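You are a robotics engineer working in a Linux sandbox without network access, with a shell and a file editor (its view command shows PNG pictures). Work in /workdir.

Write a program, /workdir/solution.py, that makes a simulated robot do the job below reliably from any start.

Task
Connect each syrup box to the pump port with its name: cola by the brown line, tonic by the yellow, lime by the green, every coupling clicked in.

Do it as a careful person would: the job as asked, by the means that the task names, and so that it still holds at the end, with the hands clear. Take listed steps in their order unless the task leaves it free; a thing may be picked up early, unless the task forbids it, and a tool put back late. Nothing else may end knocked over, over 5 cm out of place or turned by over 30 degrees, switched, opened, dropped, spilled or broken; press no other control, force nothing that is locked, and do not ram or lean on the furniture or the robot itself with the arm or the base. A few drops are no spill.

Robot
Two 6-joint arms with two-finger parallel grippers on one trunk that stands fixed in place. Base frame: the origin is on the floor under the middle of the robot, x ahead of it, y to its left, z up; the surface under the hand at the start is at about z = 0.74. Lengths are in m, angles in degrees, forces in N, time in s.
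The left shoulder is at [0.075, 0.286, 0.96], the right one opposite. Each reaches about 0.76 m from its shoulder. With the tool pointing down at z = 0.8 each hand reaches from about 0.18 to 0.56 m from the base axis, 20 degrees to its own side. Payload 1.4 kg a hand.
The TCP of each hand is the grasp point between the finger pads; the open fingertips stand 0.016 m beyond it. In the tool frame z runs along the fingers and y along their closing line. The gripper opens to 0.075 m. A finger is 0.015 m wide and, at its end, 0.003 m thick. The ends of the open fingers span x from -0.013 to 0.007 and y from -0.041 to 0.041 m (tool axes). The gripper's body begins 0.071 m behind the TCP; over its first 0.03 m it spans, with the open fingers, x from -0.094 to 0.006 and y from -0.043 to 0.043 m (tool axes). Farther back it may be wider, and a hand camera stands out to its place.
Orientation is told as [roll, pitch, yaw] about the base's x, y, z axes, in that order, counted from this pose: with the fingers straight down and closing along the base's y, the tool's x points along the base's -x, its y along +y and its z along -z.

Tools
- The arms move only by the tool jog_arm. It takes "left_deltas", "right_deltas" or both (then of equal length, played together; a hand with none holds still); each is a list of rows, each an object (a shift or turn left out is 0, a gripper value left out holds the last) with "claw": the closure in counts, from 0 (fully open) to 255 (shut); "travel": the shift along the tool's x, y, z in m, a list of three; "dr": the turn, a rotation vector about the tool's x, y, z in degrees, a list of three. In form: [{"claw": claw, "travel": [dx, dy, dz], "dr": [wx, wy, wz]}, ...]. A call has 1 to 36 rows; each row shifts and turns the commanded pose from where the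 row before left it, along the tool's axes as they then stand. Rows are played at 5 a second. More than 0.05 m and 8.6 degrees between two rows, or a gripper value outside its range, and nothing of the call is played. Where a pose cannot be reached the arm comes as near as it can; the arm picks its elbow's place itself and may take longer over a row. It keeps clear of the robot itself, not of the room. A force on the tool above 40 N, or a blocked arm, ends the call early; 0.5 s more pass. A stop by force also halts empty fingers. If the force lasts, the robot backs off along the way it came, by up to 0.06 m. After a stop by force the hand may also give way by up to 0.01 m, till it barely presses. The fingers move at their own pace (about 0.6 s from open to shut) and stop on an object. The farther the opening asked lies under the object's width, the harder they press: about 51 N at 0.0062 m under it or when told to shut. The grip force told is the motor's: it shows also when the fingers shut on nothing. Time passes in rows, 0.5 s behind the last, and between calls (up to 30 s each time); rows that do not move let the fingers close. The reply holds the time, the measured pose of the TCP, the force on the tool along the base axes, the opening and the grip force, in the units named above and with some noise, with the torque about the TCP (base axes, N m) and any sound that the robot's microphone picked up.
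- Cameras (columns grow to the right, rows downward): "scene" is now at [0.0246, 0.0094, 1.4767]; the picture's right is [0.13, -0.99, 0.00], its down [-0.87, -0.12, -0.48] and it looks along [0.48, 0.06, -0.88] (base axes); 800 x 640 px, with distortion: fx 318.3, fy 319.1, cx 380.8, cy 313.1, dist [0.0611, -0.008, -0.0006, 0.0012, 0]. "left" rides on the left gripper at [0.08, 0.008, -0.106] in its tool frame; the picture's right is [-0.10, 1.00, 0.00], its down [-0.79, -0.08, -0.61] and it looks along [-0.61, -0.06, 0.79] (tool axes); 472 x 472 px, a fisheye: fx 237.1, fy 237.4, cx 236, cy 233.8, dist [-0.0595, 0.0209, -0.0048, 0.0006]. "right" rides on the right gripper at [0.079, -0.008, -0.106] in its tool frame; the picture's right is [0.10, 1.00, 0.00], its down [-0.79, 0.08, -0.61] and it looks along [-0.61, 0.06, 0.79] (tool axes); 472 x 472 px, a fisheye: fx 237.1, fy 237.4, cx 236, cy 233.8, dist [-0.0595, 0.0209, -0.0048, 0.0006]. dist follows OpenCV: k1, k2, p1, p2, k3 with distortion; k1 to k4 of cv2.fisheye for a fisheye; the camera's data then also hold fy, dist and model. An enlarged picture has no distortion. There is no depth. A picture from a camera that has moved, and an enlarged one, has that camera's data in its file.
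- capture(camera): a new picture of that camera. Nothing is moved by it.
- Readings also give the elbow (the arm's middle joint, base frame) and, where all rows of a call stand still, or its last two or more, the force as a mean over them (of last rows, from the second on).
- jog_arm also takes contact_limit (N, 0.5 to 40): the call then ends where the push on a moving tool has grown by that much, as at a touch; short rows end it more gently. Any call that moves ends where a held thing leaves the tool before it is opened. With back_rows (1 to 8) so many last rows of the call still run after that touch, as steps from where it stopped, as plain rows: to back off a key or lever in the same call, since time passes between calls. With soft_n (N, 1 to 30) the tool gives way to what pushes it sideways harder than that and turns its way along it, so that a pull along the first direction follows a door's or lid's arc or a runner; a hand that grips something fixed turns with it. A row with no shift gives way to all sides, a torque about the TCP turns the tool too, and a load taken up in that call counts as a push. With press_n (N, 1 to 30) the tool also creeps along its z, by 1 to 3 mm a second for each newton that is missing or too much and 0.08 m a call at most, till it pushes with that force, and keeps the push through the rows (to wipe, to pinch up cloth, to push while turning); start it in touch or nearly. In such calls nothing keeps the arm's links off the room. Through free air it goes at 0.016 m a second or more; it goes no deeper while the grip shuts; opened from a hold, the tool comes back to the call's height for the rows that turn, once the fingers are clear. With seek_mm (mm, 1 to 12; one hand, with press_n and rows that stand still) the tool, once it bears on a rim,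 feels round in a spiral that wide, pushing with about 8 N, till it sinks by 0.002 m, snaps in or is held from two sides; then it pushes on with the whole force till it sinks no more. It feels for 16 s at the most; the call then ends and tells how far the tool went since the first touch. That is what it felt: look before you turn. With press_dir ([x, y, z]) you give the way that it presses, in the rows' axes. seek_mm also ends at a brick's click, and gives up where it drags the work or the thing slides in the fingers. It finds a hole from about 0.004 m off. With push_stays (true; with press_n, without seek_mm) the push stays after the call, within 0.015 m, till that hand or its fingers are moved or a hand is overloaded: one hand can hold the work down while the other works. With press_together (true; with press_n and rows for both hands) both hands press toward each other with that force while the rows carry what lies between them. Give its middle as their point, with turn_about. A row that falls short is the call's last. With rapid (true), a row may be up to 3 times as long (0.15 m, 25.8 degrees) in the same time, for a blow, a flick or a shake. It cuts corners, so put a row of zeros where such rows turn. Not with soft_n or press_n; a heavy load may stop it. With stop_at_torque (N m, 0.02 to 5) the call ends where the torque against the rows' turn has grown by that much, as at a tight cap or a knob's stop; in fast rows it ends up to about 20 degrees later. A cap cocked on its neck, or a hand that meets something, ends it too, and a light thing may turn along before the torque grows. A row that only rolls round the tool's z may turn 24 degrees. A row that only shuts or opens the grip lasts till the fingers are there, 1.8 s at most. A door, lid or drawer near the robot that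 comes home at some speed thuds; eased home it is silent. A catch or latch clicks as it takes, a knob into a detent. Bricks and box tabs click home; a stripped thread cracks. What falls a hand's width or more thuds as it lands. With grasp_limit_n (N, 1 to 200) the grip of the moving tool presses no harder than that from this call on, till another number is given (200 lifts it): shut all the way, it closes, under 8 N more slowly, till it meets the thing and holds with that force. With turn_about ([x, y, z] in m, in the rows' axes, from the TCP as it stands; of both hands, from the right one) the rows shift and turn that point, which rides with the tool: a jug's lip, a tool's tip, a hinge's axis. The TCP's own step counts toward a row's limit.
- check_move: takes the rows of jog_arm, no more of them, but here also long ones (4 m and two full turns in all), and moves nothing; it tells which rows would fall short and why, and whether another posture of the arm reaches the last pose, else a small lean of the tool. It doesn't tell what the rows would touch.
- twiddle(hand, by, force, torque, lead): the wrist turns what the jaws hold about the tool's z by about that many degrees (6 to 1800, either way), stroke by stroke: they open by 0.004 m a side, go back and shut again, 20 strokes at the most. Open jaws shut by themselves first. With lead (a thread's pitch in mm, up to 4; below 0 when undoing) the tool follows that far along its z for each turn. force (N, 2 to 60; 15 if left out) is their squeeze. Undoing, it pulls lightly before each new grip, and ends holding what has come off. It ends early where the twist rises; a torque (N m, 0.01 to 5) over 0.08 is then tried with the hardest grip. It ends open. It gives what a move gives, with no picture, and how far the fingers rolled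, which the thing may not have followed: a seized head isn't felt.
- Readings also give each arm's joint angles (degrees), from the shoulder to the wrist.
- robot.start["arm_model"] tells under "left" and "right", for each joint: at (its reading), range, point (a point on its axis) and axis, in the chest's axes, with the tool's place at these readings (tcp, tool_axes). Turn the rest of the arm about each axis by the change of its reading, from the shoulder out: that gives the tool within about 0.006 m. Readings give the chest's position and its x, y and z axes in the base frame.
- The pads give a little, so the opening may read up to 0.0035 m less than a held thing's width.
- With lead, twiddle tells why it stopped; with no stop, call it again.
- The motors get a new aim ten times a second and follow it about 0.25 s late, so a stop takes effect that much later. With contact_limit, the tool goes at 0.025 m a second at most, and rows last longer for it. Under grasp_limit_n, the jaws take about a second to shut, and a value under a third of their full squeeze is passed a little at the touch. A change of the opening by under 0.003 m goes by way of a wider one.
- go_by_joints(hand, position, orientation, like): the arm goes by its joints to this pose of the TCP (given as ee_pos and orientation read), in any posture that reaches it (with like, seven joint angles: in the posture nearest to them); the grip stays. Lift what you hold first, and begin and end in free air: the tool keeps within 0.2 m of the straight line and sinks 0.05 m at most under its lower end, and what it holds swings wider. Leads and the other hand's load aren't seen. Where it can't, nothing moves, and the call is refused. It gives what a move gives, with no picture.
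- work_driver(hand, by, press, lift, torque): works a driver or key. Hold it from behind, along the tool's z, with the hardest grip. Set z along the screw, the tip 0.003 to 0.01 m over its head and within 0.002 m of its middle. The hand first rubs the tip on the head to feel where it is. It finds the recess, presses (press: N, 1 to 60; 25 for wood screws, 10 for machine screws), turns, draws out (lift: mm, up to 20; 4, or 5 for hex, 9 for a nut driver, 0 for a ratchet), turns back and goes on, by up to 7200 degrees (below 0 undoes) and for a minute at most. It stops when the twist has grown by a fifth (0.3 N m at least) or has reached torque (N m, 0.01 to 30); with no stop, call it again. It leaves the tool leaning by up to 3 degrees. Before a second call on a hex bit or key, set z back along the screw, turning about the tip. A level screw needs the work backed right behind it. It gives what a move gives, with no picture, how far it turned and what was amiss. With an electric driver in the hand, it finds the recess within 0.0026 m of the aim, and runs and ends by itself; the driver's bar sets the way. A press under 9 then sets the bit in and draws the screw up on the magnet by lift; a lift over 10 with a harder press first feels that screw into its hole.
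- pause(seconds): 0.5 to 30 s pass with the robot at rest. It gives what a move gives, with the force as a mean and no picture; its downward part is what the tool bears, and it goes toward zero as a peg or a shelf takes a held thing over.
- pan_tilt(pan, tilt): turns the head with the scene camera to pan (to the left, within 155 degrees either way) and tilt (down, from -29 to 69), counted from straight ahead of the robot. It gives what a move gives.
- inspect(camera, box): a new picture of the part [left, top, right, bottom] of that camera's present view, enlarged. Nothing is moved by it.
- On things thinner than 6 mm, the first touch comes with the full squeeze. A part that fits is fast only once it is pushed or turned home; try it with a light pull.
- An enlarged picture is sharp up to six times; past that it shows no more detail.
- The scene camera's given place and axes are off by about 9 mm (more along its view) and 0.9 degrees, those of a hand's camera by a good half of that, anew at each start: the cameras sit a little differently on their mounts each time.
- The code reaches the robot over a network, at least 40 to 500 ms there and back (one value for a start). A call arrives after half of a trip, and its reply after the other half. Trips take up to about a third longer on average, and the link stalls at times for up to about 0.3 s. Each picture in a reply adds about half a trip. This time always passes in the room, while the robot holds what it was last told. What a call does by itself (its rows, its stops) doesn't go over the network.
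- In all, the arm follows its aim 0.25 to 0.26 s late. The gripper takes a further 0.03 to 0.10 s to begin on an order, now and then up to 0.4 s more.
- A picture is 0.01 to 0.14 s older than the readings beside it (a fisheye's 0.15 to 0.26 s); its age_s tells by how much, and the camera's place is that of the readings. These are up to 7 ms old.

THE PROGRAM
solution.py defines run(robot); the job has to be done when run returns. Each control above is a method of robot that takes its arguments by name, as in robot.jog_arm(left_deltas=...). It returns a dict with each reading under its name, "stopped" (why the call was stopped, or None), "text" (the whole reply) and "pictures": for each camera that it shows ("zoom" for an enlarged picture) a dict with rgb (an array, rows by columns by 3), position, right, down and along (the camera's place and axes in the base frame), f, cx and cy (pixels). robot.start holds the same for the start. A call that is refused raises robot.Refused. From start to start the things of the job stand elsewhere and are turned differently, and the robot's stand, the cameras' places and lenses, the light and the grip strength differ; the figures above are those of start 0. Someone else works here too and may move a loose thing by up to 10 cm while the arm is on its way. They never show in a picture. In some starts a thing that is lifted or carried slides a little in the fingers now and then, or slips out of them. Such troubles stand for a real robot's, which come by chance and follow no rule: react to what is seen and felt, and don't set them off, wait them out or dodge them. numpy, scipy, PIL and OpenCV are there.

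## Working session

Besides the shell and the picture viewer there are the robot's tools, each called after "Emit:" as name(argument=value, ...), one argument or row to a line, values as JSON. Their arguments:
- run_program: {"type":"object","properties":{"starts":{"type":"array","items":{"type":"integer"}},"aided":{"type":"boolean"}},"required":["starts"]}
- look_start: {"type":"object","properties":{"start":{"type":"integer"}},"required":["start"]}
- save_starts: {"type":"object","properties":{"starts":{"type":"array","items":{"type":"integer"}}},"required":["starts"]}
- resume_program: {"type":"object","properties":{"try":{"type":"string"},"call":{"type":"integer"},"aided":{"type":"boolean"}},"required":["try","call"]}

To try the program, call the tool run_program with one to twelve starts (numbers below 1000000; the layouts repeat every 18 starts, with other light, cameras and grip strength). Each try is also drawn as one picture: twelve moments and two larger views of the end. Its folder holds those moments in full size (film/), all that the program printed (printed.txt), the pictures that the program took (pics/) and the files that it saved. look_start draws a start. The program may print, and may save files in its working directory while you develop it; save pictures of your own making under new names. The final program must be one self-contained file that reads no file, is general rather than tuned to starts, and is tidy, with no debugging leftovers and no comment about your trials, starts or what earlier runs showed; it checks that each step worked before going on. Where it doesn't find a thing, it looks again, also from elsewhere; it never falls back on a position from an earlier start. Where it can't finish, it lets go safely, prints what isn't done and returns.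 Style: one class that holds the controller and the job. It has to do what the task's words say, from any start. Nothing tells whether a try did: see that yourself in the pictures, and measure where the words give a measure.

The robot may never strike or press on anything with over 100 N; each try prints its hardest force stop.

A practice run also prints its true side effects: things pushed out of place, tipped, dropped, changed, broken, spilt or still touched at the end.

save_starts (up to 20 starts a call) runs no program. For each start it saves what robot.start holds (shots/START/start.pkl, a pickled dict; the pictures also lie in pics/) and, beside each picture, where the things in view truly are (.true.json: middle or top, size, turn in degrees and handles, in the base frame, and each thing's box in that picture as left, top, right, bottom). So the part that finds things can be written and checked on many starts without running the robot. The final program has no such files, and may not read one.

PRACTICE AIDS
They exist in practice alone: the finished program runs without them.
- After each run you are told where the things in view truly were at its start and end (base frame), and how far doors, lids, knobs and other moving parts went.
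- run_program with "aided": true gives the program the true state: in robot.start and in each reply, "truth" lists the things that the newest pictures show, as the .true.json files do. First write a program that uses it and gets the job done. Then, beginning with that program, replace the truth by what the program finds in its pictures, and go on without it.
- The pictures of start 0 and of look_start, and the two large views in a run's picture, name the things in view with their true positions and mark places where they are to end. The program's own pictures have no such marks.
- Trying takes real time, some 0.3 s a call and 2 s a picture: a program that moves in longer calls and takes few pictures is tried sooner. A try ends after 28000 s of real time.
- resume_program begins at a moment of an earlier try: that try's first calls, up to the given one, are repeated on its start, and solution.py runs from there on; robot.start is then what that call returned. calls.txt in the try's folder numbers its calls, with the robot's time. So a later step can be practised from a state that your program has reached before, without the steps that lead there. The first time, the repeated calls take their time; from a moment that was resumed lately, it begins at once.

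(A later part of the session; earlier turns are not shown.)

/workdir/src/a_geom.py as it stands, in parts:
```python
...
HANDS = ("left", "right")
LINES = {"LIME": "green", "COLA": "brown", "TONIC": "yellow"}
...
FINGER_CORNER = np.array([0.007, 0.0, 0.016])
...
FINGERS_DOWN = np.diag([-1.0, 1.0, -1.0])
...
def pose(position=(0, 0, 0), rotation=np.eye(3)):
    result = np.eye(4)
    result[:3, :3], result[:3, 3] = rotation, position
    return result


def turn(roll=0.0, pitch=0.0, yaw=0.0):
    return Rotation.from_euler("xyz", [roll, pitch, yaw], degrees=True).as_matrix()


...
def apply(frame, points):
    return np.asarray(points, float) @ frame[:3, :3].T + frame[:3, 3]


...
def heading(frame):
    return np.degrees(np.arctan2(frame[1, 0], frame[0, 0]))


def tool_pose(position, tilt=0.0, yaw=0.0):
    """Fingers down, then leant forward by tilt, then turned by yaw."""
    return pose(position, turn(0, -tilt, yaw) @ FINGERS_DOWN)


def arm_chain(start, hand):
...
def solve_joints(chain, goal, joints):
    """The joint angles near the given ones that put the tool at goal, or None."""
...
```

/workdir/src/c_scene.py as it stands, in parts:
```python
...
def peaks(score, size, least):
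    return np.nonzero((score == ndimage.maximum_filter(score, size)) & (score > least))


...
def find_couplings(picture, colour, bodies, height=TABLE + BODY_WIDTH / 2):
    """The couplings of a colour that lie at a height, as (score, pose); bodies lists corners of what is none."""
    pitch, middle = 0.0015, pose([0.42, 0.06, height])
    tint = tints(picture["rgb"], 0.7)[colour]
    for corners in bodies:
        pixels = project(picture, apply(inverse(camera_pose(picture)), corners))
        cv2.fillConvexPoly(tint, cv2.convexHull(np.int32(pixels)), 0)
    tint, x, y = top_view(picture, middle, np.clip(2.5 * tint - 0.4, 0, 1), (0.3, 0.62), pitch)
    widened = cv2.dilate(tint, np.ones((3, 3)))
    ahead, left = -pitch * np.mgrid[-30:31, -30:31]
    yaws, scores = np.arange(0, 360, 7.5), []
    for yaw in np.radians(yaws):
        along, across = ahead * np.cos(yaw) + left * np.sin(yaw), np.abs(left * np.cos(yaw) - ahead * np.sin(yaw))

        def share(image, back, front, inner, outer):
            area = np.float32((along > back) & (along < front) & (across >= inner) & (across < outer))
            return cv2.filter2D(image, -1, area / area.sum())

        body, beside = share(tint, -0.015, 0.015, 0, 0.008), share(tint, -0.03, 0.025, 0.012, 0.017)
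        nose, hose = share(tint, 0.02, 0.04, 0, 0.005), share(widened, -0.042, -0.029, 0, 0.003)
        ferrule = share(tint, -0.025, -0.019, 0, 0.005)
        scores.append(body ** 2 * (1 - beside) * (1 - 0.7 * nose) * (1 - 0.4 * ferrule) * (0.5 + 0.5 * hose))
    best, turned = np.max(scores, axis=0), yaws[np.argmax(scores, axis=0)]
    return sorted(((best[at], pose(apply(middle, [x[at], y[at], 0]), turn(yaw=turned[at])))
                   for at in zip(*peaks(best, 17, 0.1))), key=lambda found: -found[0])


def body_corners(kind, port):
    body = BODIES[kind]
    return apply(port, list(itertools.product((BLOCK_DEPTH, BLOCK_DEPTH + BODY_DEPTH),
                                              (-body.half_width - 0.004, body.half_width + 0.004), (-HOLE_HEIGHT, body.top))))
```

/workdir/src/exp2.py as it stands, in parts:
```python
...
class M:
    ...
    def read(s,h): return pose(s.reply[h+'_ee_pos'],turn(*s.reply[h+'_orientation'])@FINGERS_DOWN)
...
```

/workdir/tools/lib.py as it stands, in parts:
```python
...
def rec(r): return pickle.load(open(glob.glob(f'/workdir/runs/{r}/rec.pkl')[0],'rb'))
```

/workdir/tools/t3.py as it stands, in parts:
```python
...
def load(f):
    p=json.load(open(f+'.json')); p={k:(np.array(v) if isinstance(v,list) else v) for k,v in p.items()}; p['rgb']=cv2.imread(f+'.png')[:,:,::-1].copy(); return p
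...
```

View /workdir/v/a.png

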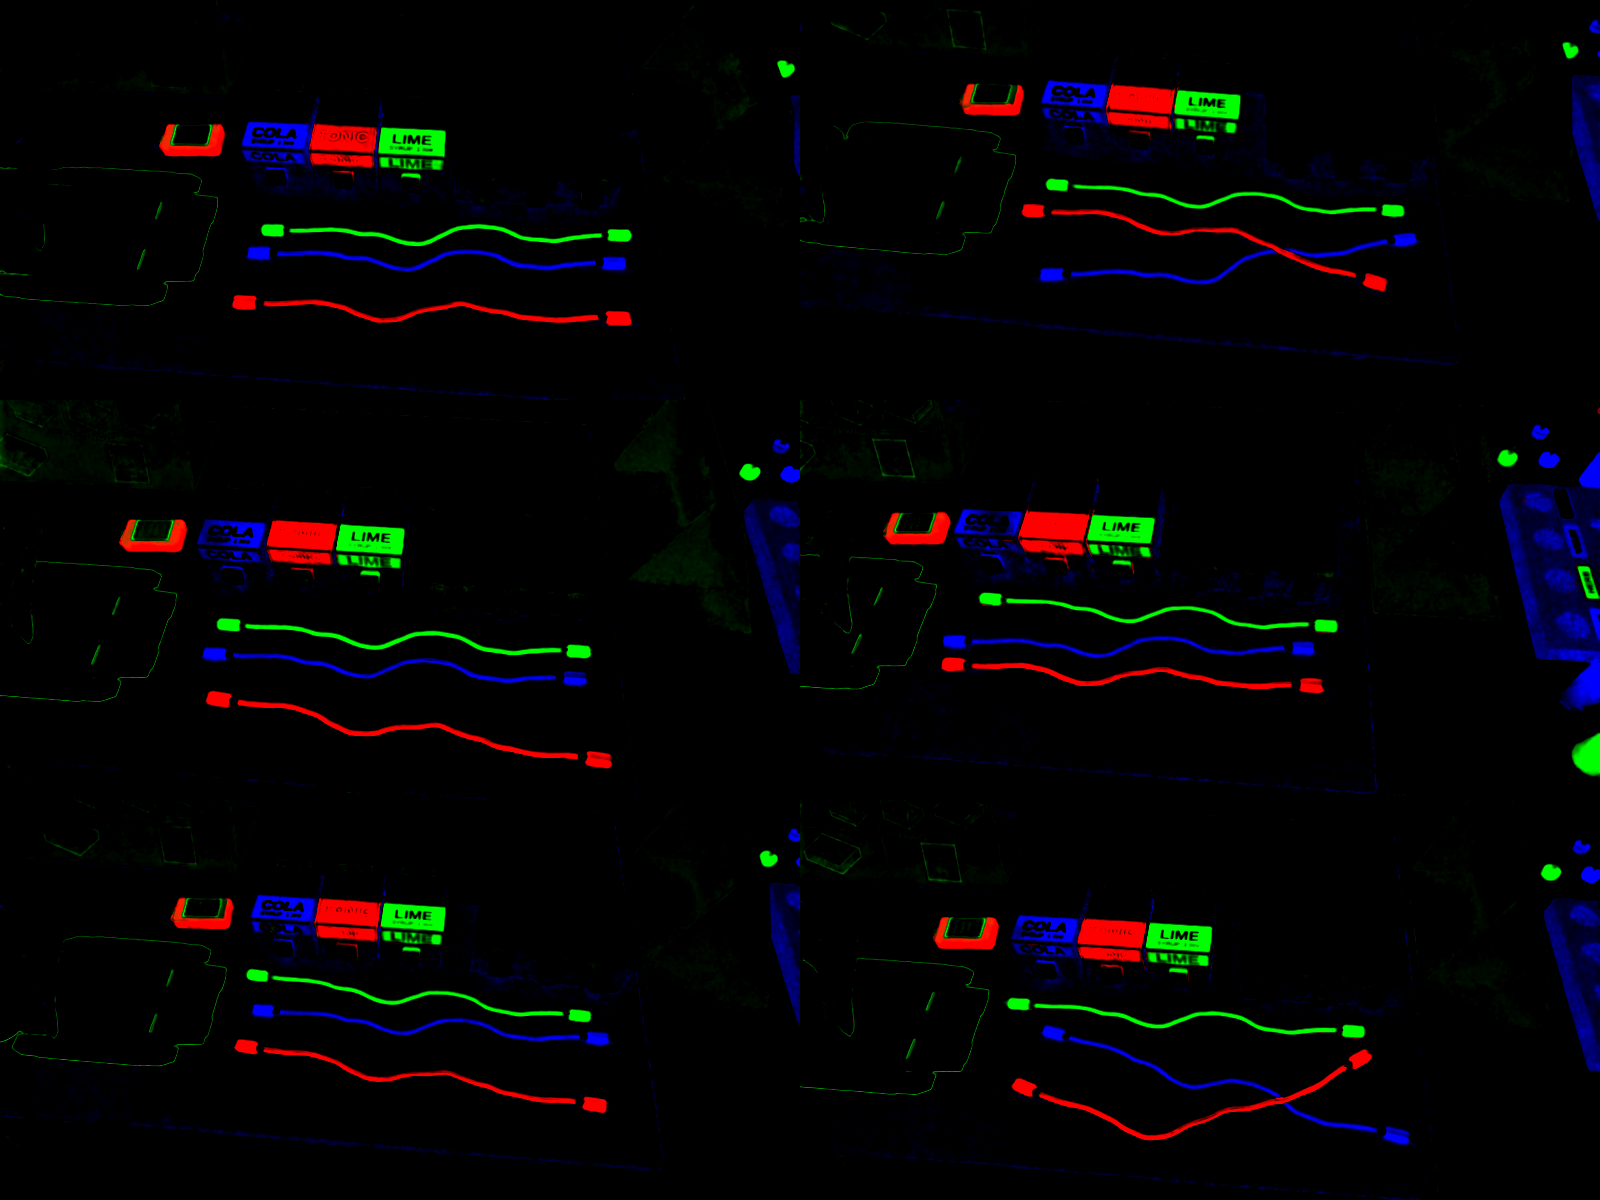

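```bash
cd /workdir && python3 - <<'E'
s=open('src/c_scene.py').read()
a=s.index('    widened = cv2.dilate'); b=s.index('def body_corners')
s=s[:a]+'''    solid = cv2.blur(tint, (9, 9))
    solid[:32], solid[-32:], solid[:, :32], solid[:, -32:] = 0, 0, 0, 0
    rows, columns = np.nonzero((solid > 0.55) & (cv2.blur(tint, (31, 31)) < 0.6))
    widened, yaws = cv2.dilate(tint, np.ones((3, 3))), np.arange(0, 360, 6)

    def share(image, yaw, along, across):
        points = np.array(list(itertools.product(along, across))) / 1000 @ turn(yaw=yaw)[:2, :2].T
        down, right = np.rint(-points.T / pitch).astype(int)
        return image[rows[:, None] + down, columns[:, None] + right].mean(axis=1)

    def score(yaw):
        body, beside = share(tint, yaw, range(-14, 15, 4), (-7, -3, 0, 3, 7)), share(tint, yaw, range(-28, 25, 4), (-14, 14))
        nose, ferrule = share(tint, yaw, range(21, 42, 4), (-3, 0, 3)), share(tint, yaw, (-23, -20), (-4, 0, 4))
        hose = share(widened, yaw, range(-42, -29, 3), (-2, 2))
        return (body * (1 - beside)) ** 2 * (1 - 0.7 * nose) * (1 - 0.4 * ferrule) * (0.5 + 0.5 * hose)

    scores, best, turned = np.array([score(yaw) for yaw in yaws]), np.zeros_like(tint), np.zeros_like(tint)
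    best[rows, columns], turned[rows, columns] = scores.max(axis=0), yaws[scores.argmax(axis=0)]
    best += 0.01 * cv2.GaussianBlur(tint, (0, 0), 6)
    return sorted(((best[at], pose(apply(middle, [x[at], y[at], 0]), turn(yaw=turned[at])))
                   for at in zip(*peaks(best, 21, 0.1))), key=lambda found: -found[0])


'''+s[b:]
open('src/c_scene.py','w').write(s)
E
python3 - <<'E'
exec(open('/workdir/tools/lib.py').read())
import json
for s in (18,23,35):
    R=rec(f'011_start{s}'); pic=R[1]['pic']
    for col in LINES.values():
        t0=time.time(); C=find_couplings(pic,col,[])
        print('  ',col,'%.1fs'%(time.time()-t0),[(round(float(c),2),*f[:2,3].round(3).tolist(),round(heading(f))) for c,f in C[:3]])
st=pickle.load(open('shots/0/start.pkl','rb')); CH={h:arm_chain(st,h) for h in HANDS}
print(np.degrees(CH['left'].limits).round(), np.degrees(CH['right'].limits).round(), CH['left'].points)
def grip(tilt,roll=0):
    t=tool_pose([0,0,0],tilt); return pose(rotation=turn(roll))@pose(np.array([-.005,0,-.006])-t[:3,:3]@FINGER_CORNER,t[:3,:3])
def ik(h,g):
    q=solve_joints(CH[h],tool_pose(g[:3,3]+[0,0,.1],15,heading(g@pose(rotation=FINGERS_DOWN))/2),CH[h].rest); return None if q is None else solve_joints(CH[h],g,q)
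def margin(h,g):
    q=ik(h,g)
    if q is None: return '  -  '
    m=np.degrees(np.minimum(q-CH[h].limits[:,0],CH[h].limits[:,1]-q)); return '%3.0f/%d'%(m.min(),m.argmin()+1)
print('ports (left,right) tilt 30 / 22')
for x in(.47,.54):
    for y in np.arange(-.3,.45,.08): print(x,round(y,2),[margin(h,pose([x-.02,y,.782])@grip(t)) for h in HANDS for t in(30,22)],[None if ik(h,pose([x-.02,y,.782])@grip(30)) is None else np.degrees(ik(h,pose([x-.02,y,.782])@grip(30))).round() for h in HANDS])
print('right couplings heading -92: right arm (30,0) (22,0) (30,-15) (30,15) (0,0); left arm 30')
for x in(.28,.38,.47):
    for y in(-.1,-.17,-.24,-.3):
        c=pose([x,y,.749],turn(yaw=-92)); print(x,y,[margin('right',c@grip(*g)) for g in((30,0),(22,0),(30,-15),(30,15),(0,0))],margin('left',c@grip(30)))
E
```

```text
   green 1.0s [(1.0, 0.453, -0.278, -84), (1.0, 0.415, 0.254, 90), (0.55, 0.561, 0.089, 90)]
   brown 0.8s [(0.99, 0.375, 0.266, 90), (0.98, 0.403, -0.265, -84), (0.41, 0.588, 0.337, 18)]
   yellow 0.9s [(1.01, 0.316, -0.263, -90), (1.01, 0.295, 0.269, 90), (0.56, 0.559, 0.133, -84)]
   green 0.8s [(1.01, 0.42, -0.214, -90), (1.0, 0.418, 0.323, 90), (0.5, 0.558, 0.157, 90)]
   brown 0.6s [(0.97, 0.367, 0.331, 90), (0.83, 0.373, -0.206, -90), (0.34, 0.61, 0.32, 6)]
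   yellow 0.8s [(1.0, 0.255, -0.23, -90), (1.0, 0.297, 0.307, 84), (0.52, 0.558, 0.203, -84)]
   green 0.8s [(1.0, 0.451, -0.178, -90), (0.98, 0.456, 0.349, 90), (0.48, 0.567, 0.143, 84)]
   brown 0.5s [(0.98, 0.409, 0.283, 78), (0.96, 0.289, -0.23, -102), (0.35, 0.594, 0.341, 90)]
   yellow 0.6s [(1.0, 0.318, 0.305, 72), (0.98, 0.408, -0.187, -54), (0.54, 0.567, 0.187, -90)]
[[-148.  173.]
 [ -88.  118.]
 [   2.  175.]
 [ -88.   88.]
 [   2.  178.]
 [-118.  118.]] [[-148.  173.]
 [ -88.  118.]
 [   2.  175.]
 [ -88.   88.]
 [   2.  178.]
 [-118.  118.]] [[0.0601 0.3001 0.919 ]
 [0.0748 0.2865 0.9599]
 [0.1211 0.2438 1.2163]
 [0.3057 0.0733 1.2389]
 [0.3351 0.0462 1.1651]
 [0.3064 0.0731 1.1296]]
ports (left,right) tilt 30 / 22
0.47 -0.3 ['  -  ', '  -  ', ' 49/3', ' 59/3'] [None, array([  0.,  23., 126.,   1.,  90.,  -0.])]
0.47 -0.22 ['  -  ', '  -  ', ' 52/3', ' 62/3'] [None, array([ 13.,  25., 123.,   3.,  97.,  12.])]
0.47 -0.14 ['  -  ', '  -  ', ' 60/3', ' 67/4'] [None, array([ 25.,  29., 115.,   8., 102.,  22.])]
0.47 -0.06 ['  -  ', '  -  ', ' 71/5', ' 60/4'] [None, array([ 35.,  37., 102.,  16., 107.,  32.])]
0.47 0.02 [' 67/4', ' 55/4', ' 61/4', ' 49/4'] [array([ 40.,  41.,  94.,  21., 109.,  36.]), array([ 43.,  47.,  84.,  27., 110.,  39.])]
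0.47 0.1 [' 65/3', ' 64/4', '  -  ', '  -  '] [array([ 31.,  33., 110.,  11., 105.,  27.]), None]
0.47 0.18 [' 55/3', ' 65/3', '  -  ', '  -  '] [array([ 20.,  27., 120.,   5., 100.,  17.]), None]
0.47 0.26 [' 50/3', ' 60/3', '  -  ', '  -  '] [array([  7.,  23., 125.,   1.,  93.,   6.]), None]
0.47 0.34 [' 50/3', ' 60/3', '  -  ', '  -  '] [array([ -7.,  23., 125.,   1.,  87.,  -6.]), None]
0.47 0.42 [' 55/3', ' 65/3', '  -  ', '  -  '] [array([-20.,  27., 120.,   5.,  80., -17.]), None]
0.54 -0.3 ['  -  ', '  -  ', ' 69/3', ' 65/4'] [None, array([  0.,  35., 106.,   9.,  90.,  -0.])]
0.54 -0.22 ['  -  ', '  -  ', ' 71/3', ' 63/4'] [None, array([ 11.,  36., 104.,  10.,  96.,  10.])]
0.54 -0.14 ['  -  ', '  -  ', ' 73/4', ' 58/4'] [None, array([ 21.,  40.,  96.,  15., 101.,  19.])]
0.54 -0.06 ['  -  ', '  -  ', ' 65/4', ' 50/4'] [None, array([ 30.,  48.,  83.,  23., 105.,  27.])]
0.54 0.02 ['  -  ', '  -  ', '  -  ', '  -  '] [None, None]
0.54 0.1 [' 69/4', ' 55/4', '  -  ', '  -  '] [array([ 26.,  44.,  90.,  19., 103.,  23.]), None]
0.54 0.18 [' 74/3', ' 61/4', '  -  ', '  -  '] [array([ 16.,  38., 101.,  12.,  98.,  14.]), None]
0.54 0.26 [' 69/3', ' 64/4', '  -  ', '  -  '] [array([  6.,  35., 106.,   9.,  93.,   5.]), None]
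0.54 0.34 [' 69/3', ' 64/4', '  -  ', '  -  '] [array([ -6.,  35., 106.,   9.,  87.,  -5.]), None]
0.54 0.42 [' 74/3', ' 61/4', '  -  ', '  -  '] [array([-16.,  38., 101.,  12.,  82., -14.]), None]
right couplings heading -92: right arm (30,0) (22,0) (30,-15) (30,15) (0,0); left arm 30
0.28 -0.1 ['-27/6', '-22/6', '-16/6', '-38/6', ' -9/6']  70/3
0.28 -0.17 ['-17/6', '-11/6', ' -8/6', '-28/6', '  5/6']  67/2
0.28 -0.24 [' -4/6', '  3/6', '  3/6', '-13/6', ' 22/6']   -  
0.28 -0.3 [' 11/6', ' 19/6', ' 14/6', '  6/6', ' 28/3']   -  
0.38 -0.1 ['-16/6', '-11/6', ' -8/6', '-24/6', '  0/6']  64/4
0.38 -0.17 [' -7/6', ' -2/6', ' -1/6', '-14/6', ' 11/6']   -  
0.38 -0.24 ['  4/6', ' 10/6', '  8/6', ' -0/6', ' 23/6']   -  
0.38 -0.3 [' 15/6', ' 21/6', ' 17/6', ' 13/6', ' 34/6']   -  
0.47 -0.1 [' -9/6', ' -5/6', '  -  ', '-15/6', '  5/6']   -  
0.47 -0.17 [' -1/6', '  4/6', ' -5/4', ' -6/6', ' 14/6']   -  
0.47 -0.24 ['  8/6', ' 13/6', '  8/4', '  6/6', ' 24/6']   -  
0.47 -0.3 [' 17/6', ' 22/6', ' 15/4', ' 16/6', ' 32/6']   -  
```

```bash
cd /workdir; ls -la . src tools runs; wc -l src/*.py; cat src/a_geom.py
```

```text
.:
total 68
drwxr-xr-x  9 agent agent  4096 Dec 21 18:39 .
drwxr-xr-x 22 root  root   4096 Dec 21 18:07 ..
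drwxr-xr-x  2 agent agent  4096 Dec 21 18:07 pics
drwxr-xr-x 18 agent agent  4096 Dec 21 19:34 runs
drwxr-xr-x 20 agent agent  4096 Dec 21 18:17 shots
-rw-r--r--  1 agent agent 28772 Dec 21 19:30 solution.py
drwxr-xr-x  2 agent agent  4096 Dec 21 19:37 src
drwxr-xr-x  3 agent agent  4096 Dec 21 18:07 start0
drwxr-xr-x  2 agent agent  4096 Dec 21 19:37 tools
drwxr-xr-x  2 agent agent  4096 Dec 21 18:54 v

runs:
total 72
drwxr-xr-x 18 agent agent 4096 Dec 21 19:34 .
drwxr-xr-x  9 agent agent 4096 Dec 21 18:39 ..
drwxr-xr-x  4 agent agent 4096 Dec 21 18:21 002_start10
drwxr-xr-x  4 agent agent 4096 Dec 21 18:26 003_start10
drwxr-xr-x  4 agent agent 4096 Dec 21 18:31 004_start10
drwxr-xr-x  4 agent agent 4096 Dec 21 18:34 005_start10
drwxr-xr-x  4 agent agent 4096 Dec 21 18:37 006_start10
drwxr-xr-x  4 agent agent 4096 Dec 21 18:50 007_start0
drwxr-xr-x  4 agent agent 4096 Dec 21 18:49 007_start13
drwxr-xr-x  4 agent agent 4096 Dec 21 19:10 008_start0
drwxr-xr-x  4 agent agent 4096 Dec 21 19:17 009_start0
drwxr-xr-x  3 agent agent 4096 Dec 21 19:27 010_start0
drwxr-xr-x  4 agent agent 4096 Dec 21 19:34 011_start18
drwxr-xr-x  4 agent agent 4096 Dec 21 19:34 011_start21
drwxr-xr-x  4 agent agent 4096 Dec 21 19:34 011_start23
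drwxr-xr-x  4 agent agent 4096 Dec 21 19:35 011_start27
drwxr-xr-x  4 agent agent 4096 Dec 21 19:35 011_start29
drwxr-xr-x  4 agent agent 4096 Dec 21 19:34 011_start35

src:
total 68
drwxr-xr-x 2 agent agent  4096 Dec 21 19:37 .
drwxr-xr-x 9 agent agent  4096 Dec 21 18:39 ..
-rw-r--r-- 1 agent agent  6386 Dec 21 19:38 a_geom.py
-rw-r--r-- 1 agent agent 14954 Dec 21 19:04 b_vis.py
-rw-r--r-- 1 agent agent  4846 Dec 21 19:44 c_scene.py
-rw-r--r-- 1 agent agent  5030 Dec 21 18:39 exp1.py
-rw-r--r-- 1 agent agent  7068 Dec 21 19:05 exp2.py
-rw-r--r-- 1 agent agent   714 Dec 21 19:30 exp3.py
-rw-r--r-- 1 agent agent  1380 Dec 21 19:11 r1.py
-rw-r--r-- 1 agent agent  1435 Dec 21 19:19 r2.py

tools:
total 76
drwxr-xr-x 2 agent agent 4096 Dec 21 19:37 .
drwxr-xr-x 9 agent agent 4096 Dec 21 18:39 ..
-rw-r--r-- 1 agent agent 2853 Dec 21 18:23 base.py
-rw-r--r-- 1 agent agent 1721 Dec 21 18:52 col.py
-rw-r--r-- 1 agent agent  801 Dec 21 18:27 crop.py
-rw-r--r-- 1 agent agent 2339 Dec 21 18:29 kin.py
-rw-r--r-- 1 agent agent 1327 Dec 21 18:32 kin_cls.py
-rw-r--r-- 1 agent agent 1215 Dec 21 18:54 lib.py
-rw-r--r-- 1 agent agent 2538 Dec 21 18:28 m1.py
-rw-r--r-- 1 agent agent  986 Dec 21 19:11 mkres.py
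-rw-r--r-- 1 agent agent  602 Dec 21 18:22 mont.py
-rw-r--r-- 1 agent agent  719 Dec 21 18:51 recm.py
-rw-r--r-- 1 agent agent  909 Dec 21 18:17 starts.py
-rw-r--r-- 1 agent agent 1565 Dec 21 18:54 t1.py
-rw-r--r-- 1 agent agent  483 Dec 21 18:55 t2.py
-rw-r--r-- 1 agent agent 1133 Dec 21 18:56 t3.py
-rw-r--r-- 1 agent agent  712 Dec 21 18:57 t4.py
-rw-r--r-- 1 agent agent 1571 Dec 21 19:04 t5.py
-rw-r--r-- 1 agent agent 1520 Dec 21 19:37 t6.py
  157 src/a_geom.py
  279 src/b_vis.py
   88 src/c_scene.py
   79 src/exp1.py
  106 src/exp2.py
   11 src/exp3.py
   22 src/r1.py
   23 src/r2.py
  765 total
"""Connects the three syrup boxes to the pump ports of the same name."""
import itertools
from types import SimpleNamespace

import cv2
import numpy as np
from scipy import ndimage
from scipy.optimize import least_squares
from scipy.spatial.transform import Rotation

HANDS = ("left", "right")
LINES = {"LIME": "green", "COLA": "brown", "TONIC": "yellow"}
TABLE = 0.74

# The coupling, in its own frame: x toward the nose, z up, origin in the middle of the eight-sided body.
BODY_LENGTH, BODY_WIDTH, NOSE_LENGTH = 0.032, 0.018, 0.014
REAR_BEVEL, FRONT_BEVEL = 0.002, 0.001
NOSE_TIP = BODY_LENGTH / 2 + NOSE_LENGTH
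# A port, in its own frame: x into the hole, z up, origin in the hole's mouth.
HOLE_HEIGHT, HOLE_RADIUS, BLOCK_WIDTH, BLOCK_DEPTH = 0.042, 0.005, 0.028, 0.022
BODY_DEPTH = 0.14
# What stands behind a port: its half width and top, how far back the name lies on it, and its sizes in mm.
BODIES = {"box": SimpleNamespace(half_width=0.0475, top=0.050, label=0.056, letters=((62, 19), (72, 19), (77, 19))),
          "pump": SimpleNamespace(half_width=0.040, top=0.038, label=0.045, letters=((55, 14), (55, 17)))}

FINGER_CORNER = np.array([0.007, 0.0, 0.016])
# Cuts across a finger, in the tool's frame: z, the x of its front edge, its thickness.
FINGER_CUTS = ((0.016, -0.004, 0.0023), (-0.014, -0.036, 0.0068), (-0.05, -0.06, 0.024), (-0.065, -0.06, 0.024))
JOINTS = [0, 1, 3, 4, 5, 6]
STIFFNESS = np.array([80.0, 80.0, 80.0, 10.0, 10.0, 10.0])
FRICTION_LAG = np.radians([0.25, 1.15, 0.6, 0.7, 0.65, 0.6])
FINGERS_DOWN = np.diag([-1.0, 1.0, -1.0])


# ---------------------------------------------------------------- poses and kinematics

def pose(position=(0, 0, 0), rotation=np.eye(3)):
    result = np.eye(4)
    result[:3, :3], result[:3, 3] = rotation, position
    return result


def turn(roll=0.0, pitch=0.0, yaw=0.0):
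    return Rotation.from_euler("xyz", [roll, pitch, yaw], degrees=True).as_matrix()


def rodrigues(vector):
    return cv2.Rodrigues(np.asarray(vector, float))[0]


def rotvec(rotation):
    return Rotation.from_matrix(rotation).as_rotvec()


def inverse(frame):
    return pose(-frame[:3, :3].T @ frame[:3, 3], frame[:3, :3].T)


def apply(frame, points):
    return np.asarray(points, float) @ frame[:3, :3].T + frame[:3, 3]


def nudged(frame, step):
    """The frame shifted by step[:3] and turned by step[3:], both in its own axes."""
    return frame @ pose(step[:3], rodrigues(step[3:]))


def offset(frame, other):
    """The step that takes frame to other."""
    between = inverse(frame) @ other
    return np.r_[between[:3, 3], rotvec(between[:3, :3])]


def heading(frame):
    return np.degrees(np.arctan2(frame[1, 0], frame[0, 0]))


def tool_pose(position, tilt=0.0, yaw=0.0):
    """Fingers down, then leant forward by tilt, then turned by yaw."""
    return pose(position, turn(0, -tilt, yaw) @ FINGERS_DOWN)


def arm_chain(start, hand):
    model = start["arm_model"][hand]
    chest = pose(start["chest position"], np.transpose(start["chest axes"]))
    axes = np.array(model["axis"])[JOINTS] @ chest[:3, :3].T
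    tool = Rotation.from_matrix(chest[:3, :3] @ np.transpose(model["tool_axes"])).as_matrix()
    return SimpleNamespace(rest=np.radians(model["at"])[JOINTS], limits=np.radians(model["range"])[JOINTS],
                           points=apply(chest, model["point"])[JOINTS], tool=pose(apply(chest, model["tcp"]), tool),
                           axes=axes / np.linalg.norm(axes, axis=1, keepdims=True))


def forward(chain, joints):
    """The tool's pose and Jacobian."""
    frame, axes, points = np.eye(4), [], []
    for axis, point, angle in zip(chain.axes, chain.points, joints - chain.rest):
        axes.append(frame[:3, :3] @ axis)
        points.append(apply(frame, point))
        rotation = rodrigues(axis * angle)
        frame = frame @ pose(point - rotation @ point, rotation)
    frame = frame @ chain.tool
    return frame, np.hstack([np.cross(axes, frame[:3, 3] - np.array(points)), axes]).T


def solve_joints(chain, goal, joints):
    """The joint angles near the given ones that put the tool at goal, or None."""
    weights = np.array([1, 1, 1, 0.2, 0.2, 0.2])
    for _ in range(60):
        frame, jacobian = forward(chain, joints)
        error = weights * np.r_[goal[:3, 3] - frame[:3, 3], rotvec(goal[:3, :3] @ frame[:3, :3].T)]
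        if np.abs(error).max() < 1e-5:
            return joints
        jacobian = jacobian * weights[:, None]
        step = np.linalg.solve(jacobian.T @ jacobian + 1e-5 * np.eye(6), jacobian.T @ error)
        joints = joints + step * min(1.0, 0.4 / np.abs(step).max())
    return None


# ---------------------------------------------------------------- cameras

def camera_pose(picture):
    axes = np.transpose([picture["right"], picture["down"], picture["along"]])
    return pose(picture["position"], Rotation.from_matrix(axes).as_matrix())


def project(picture, points):
    """Pixels of points given in the camera's frame."""
    points = np.reshape(points, (-1, 3))
    focal = np.array([picture["f"], picture.get("fy", picture["f"])])
    k = picture.get("dist")
    if picture.get("model") == "fisheye":
        radius = np.maximum(np.hypot(points[:, 0], points[:, 1]), 1e-9)
        angle = np.arctan2(radius, points[:, 2])
        plane = points[:, :2] * (angle * np.polyval([*k[::-1], 1], angle ** 2) / radius)[:, None]
    else:
        plane = points[:, :2] / np.maximum(points[:, 2:], 1e-3)
        if k is not None:
            x, y = np.clip(plane, -2, 2).T
            square = x * x + y * y
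            radial = np.polyval([k[4], k[1], k[0], 1], square)
            plane = np.c_[x * radial + 2 * k[2] * x * y + k[3] * (square + 2 * x * x),
                          y * radial + 2 * k[3] * x * y + k[2] * (square + 2 * y * y)]
    return plane * focal + [picture["cx"], picture["cy"]]


def rays(picture, pixels):
    """Lines of sight, in the camera's frame, through pixels of an enlarged picture."""
    plane = (np.reshape(pixels, (-1, 2)) - [picture["cx"], picture["cy"]]) / picture["f"]
    return np.c_[plane, np.ones(len(plane))]


def on_level(picture, pixels, height):
    """Where the lines of sight through pixels of an enlarged picture meet a level plane."""
    camera = camera_pose(picture)
    lines = rays(picture, pixels) @ camera[:3, :3].T
    return camera[:3, 3] + lines * (height - camera[2, 3]) / lines[:, 2:]
```

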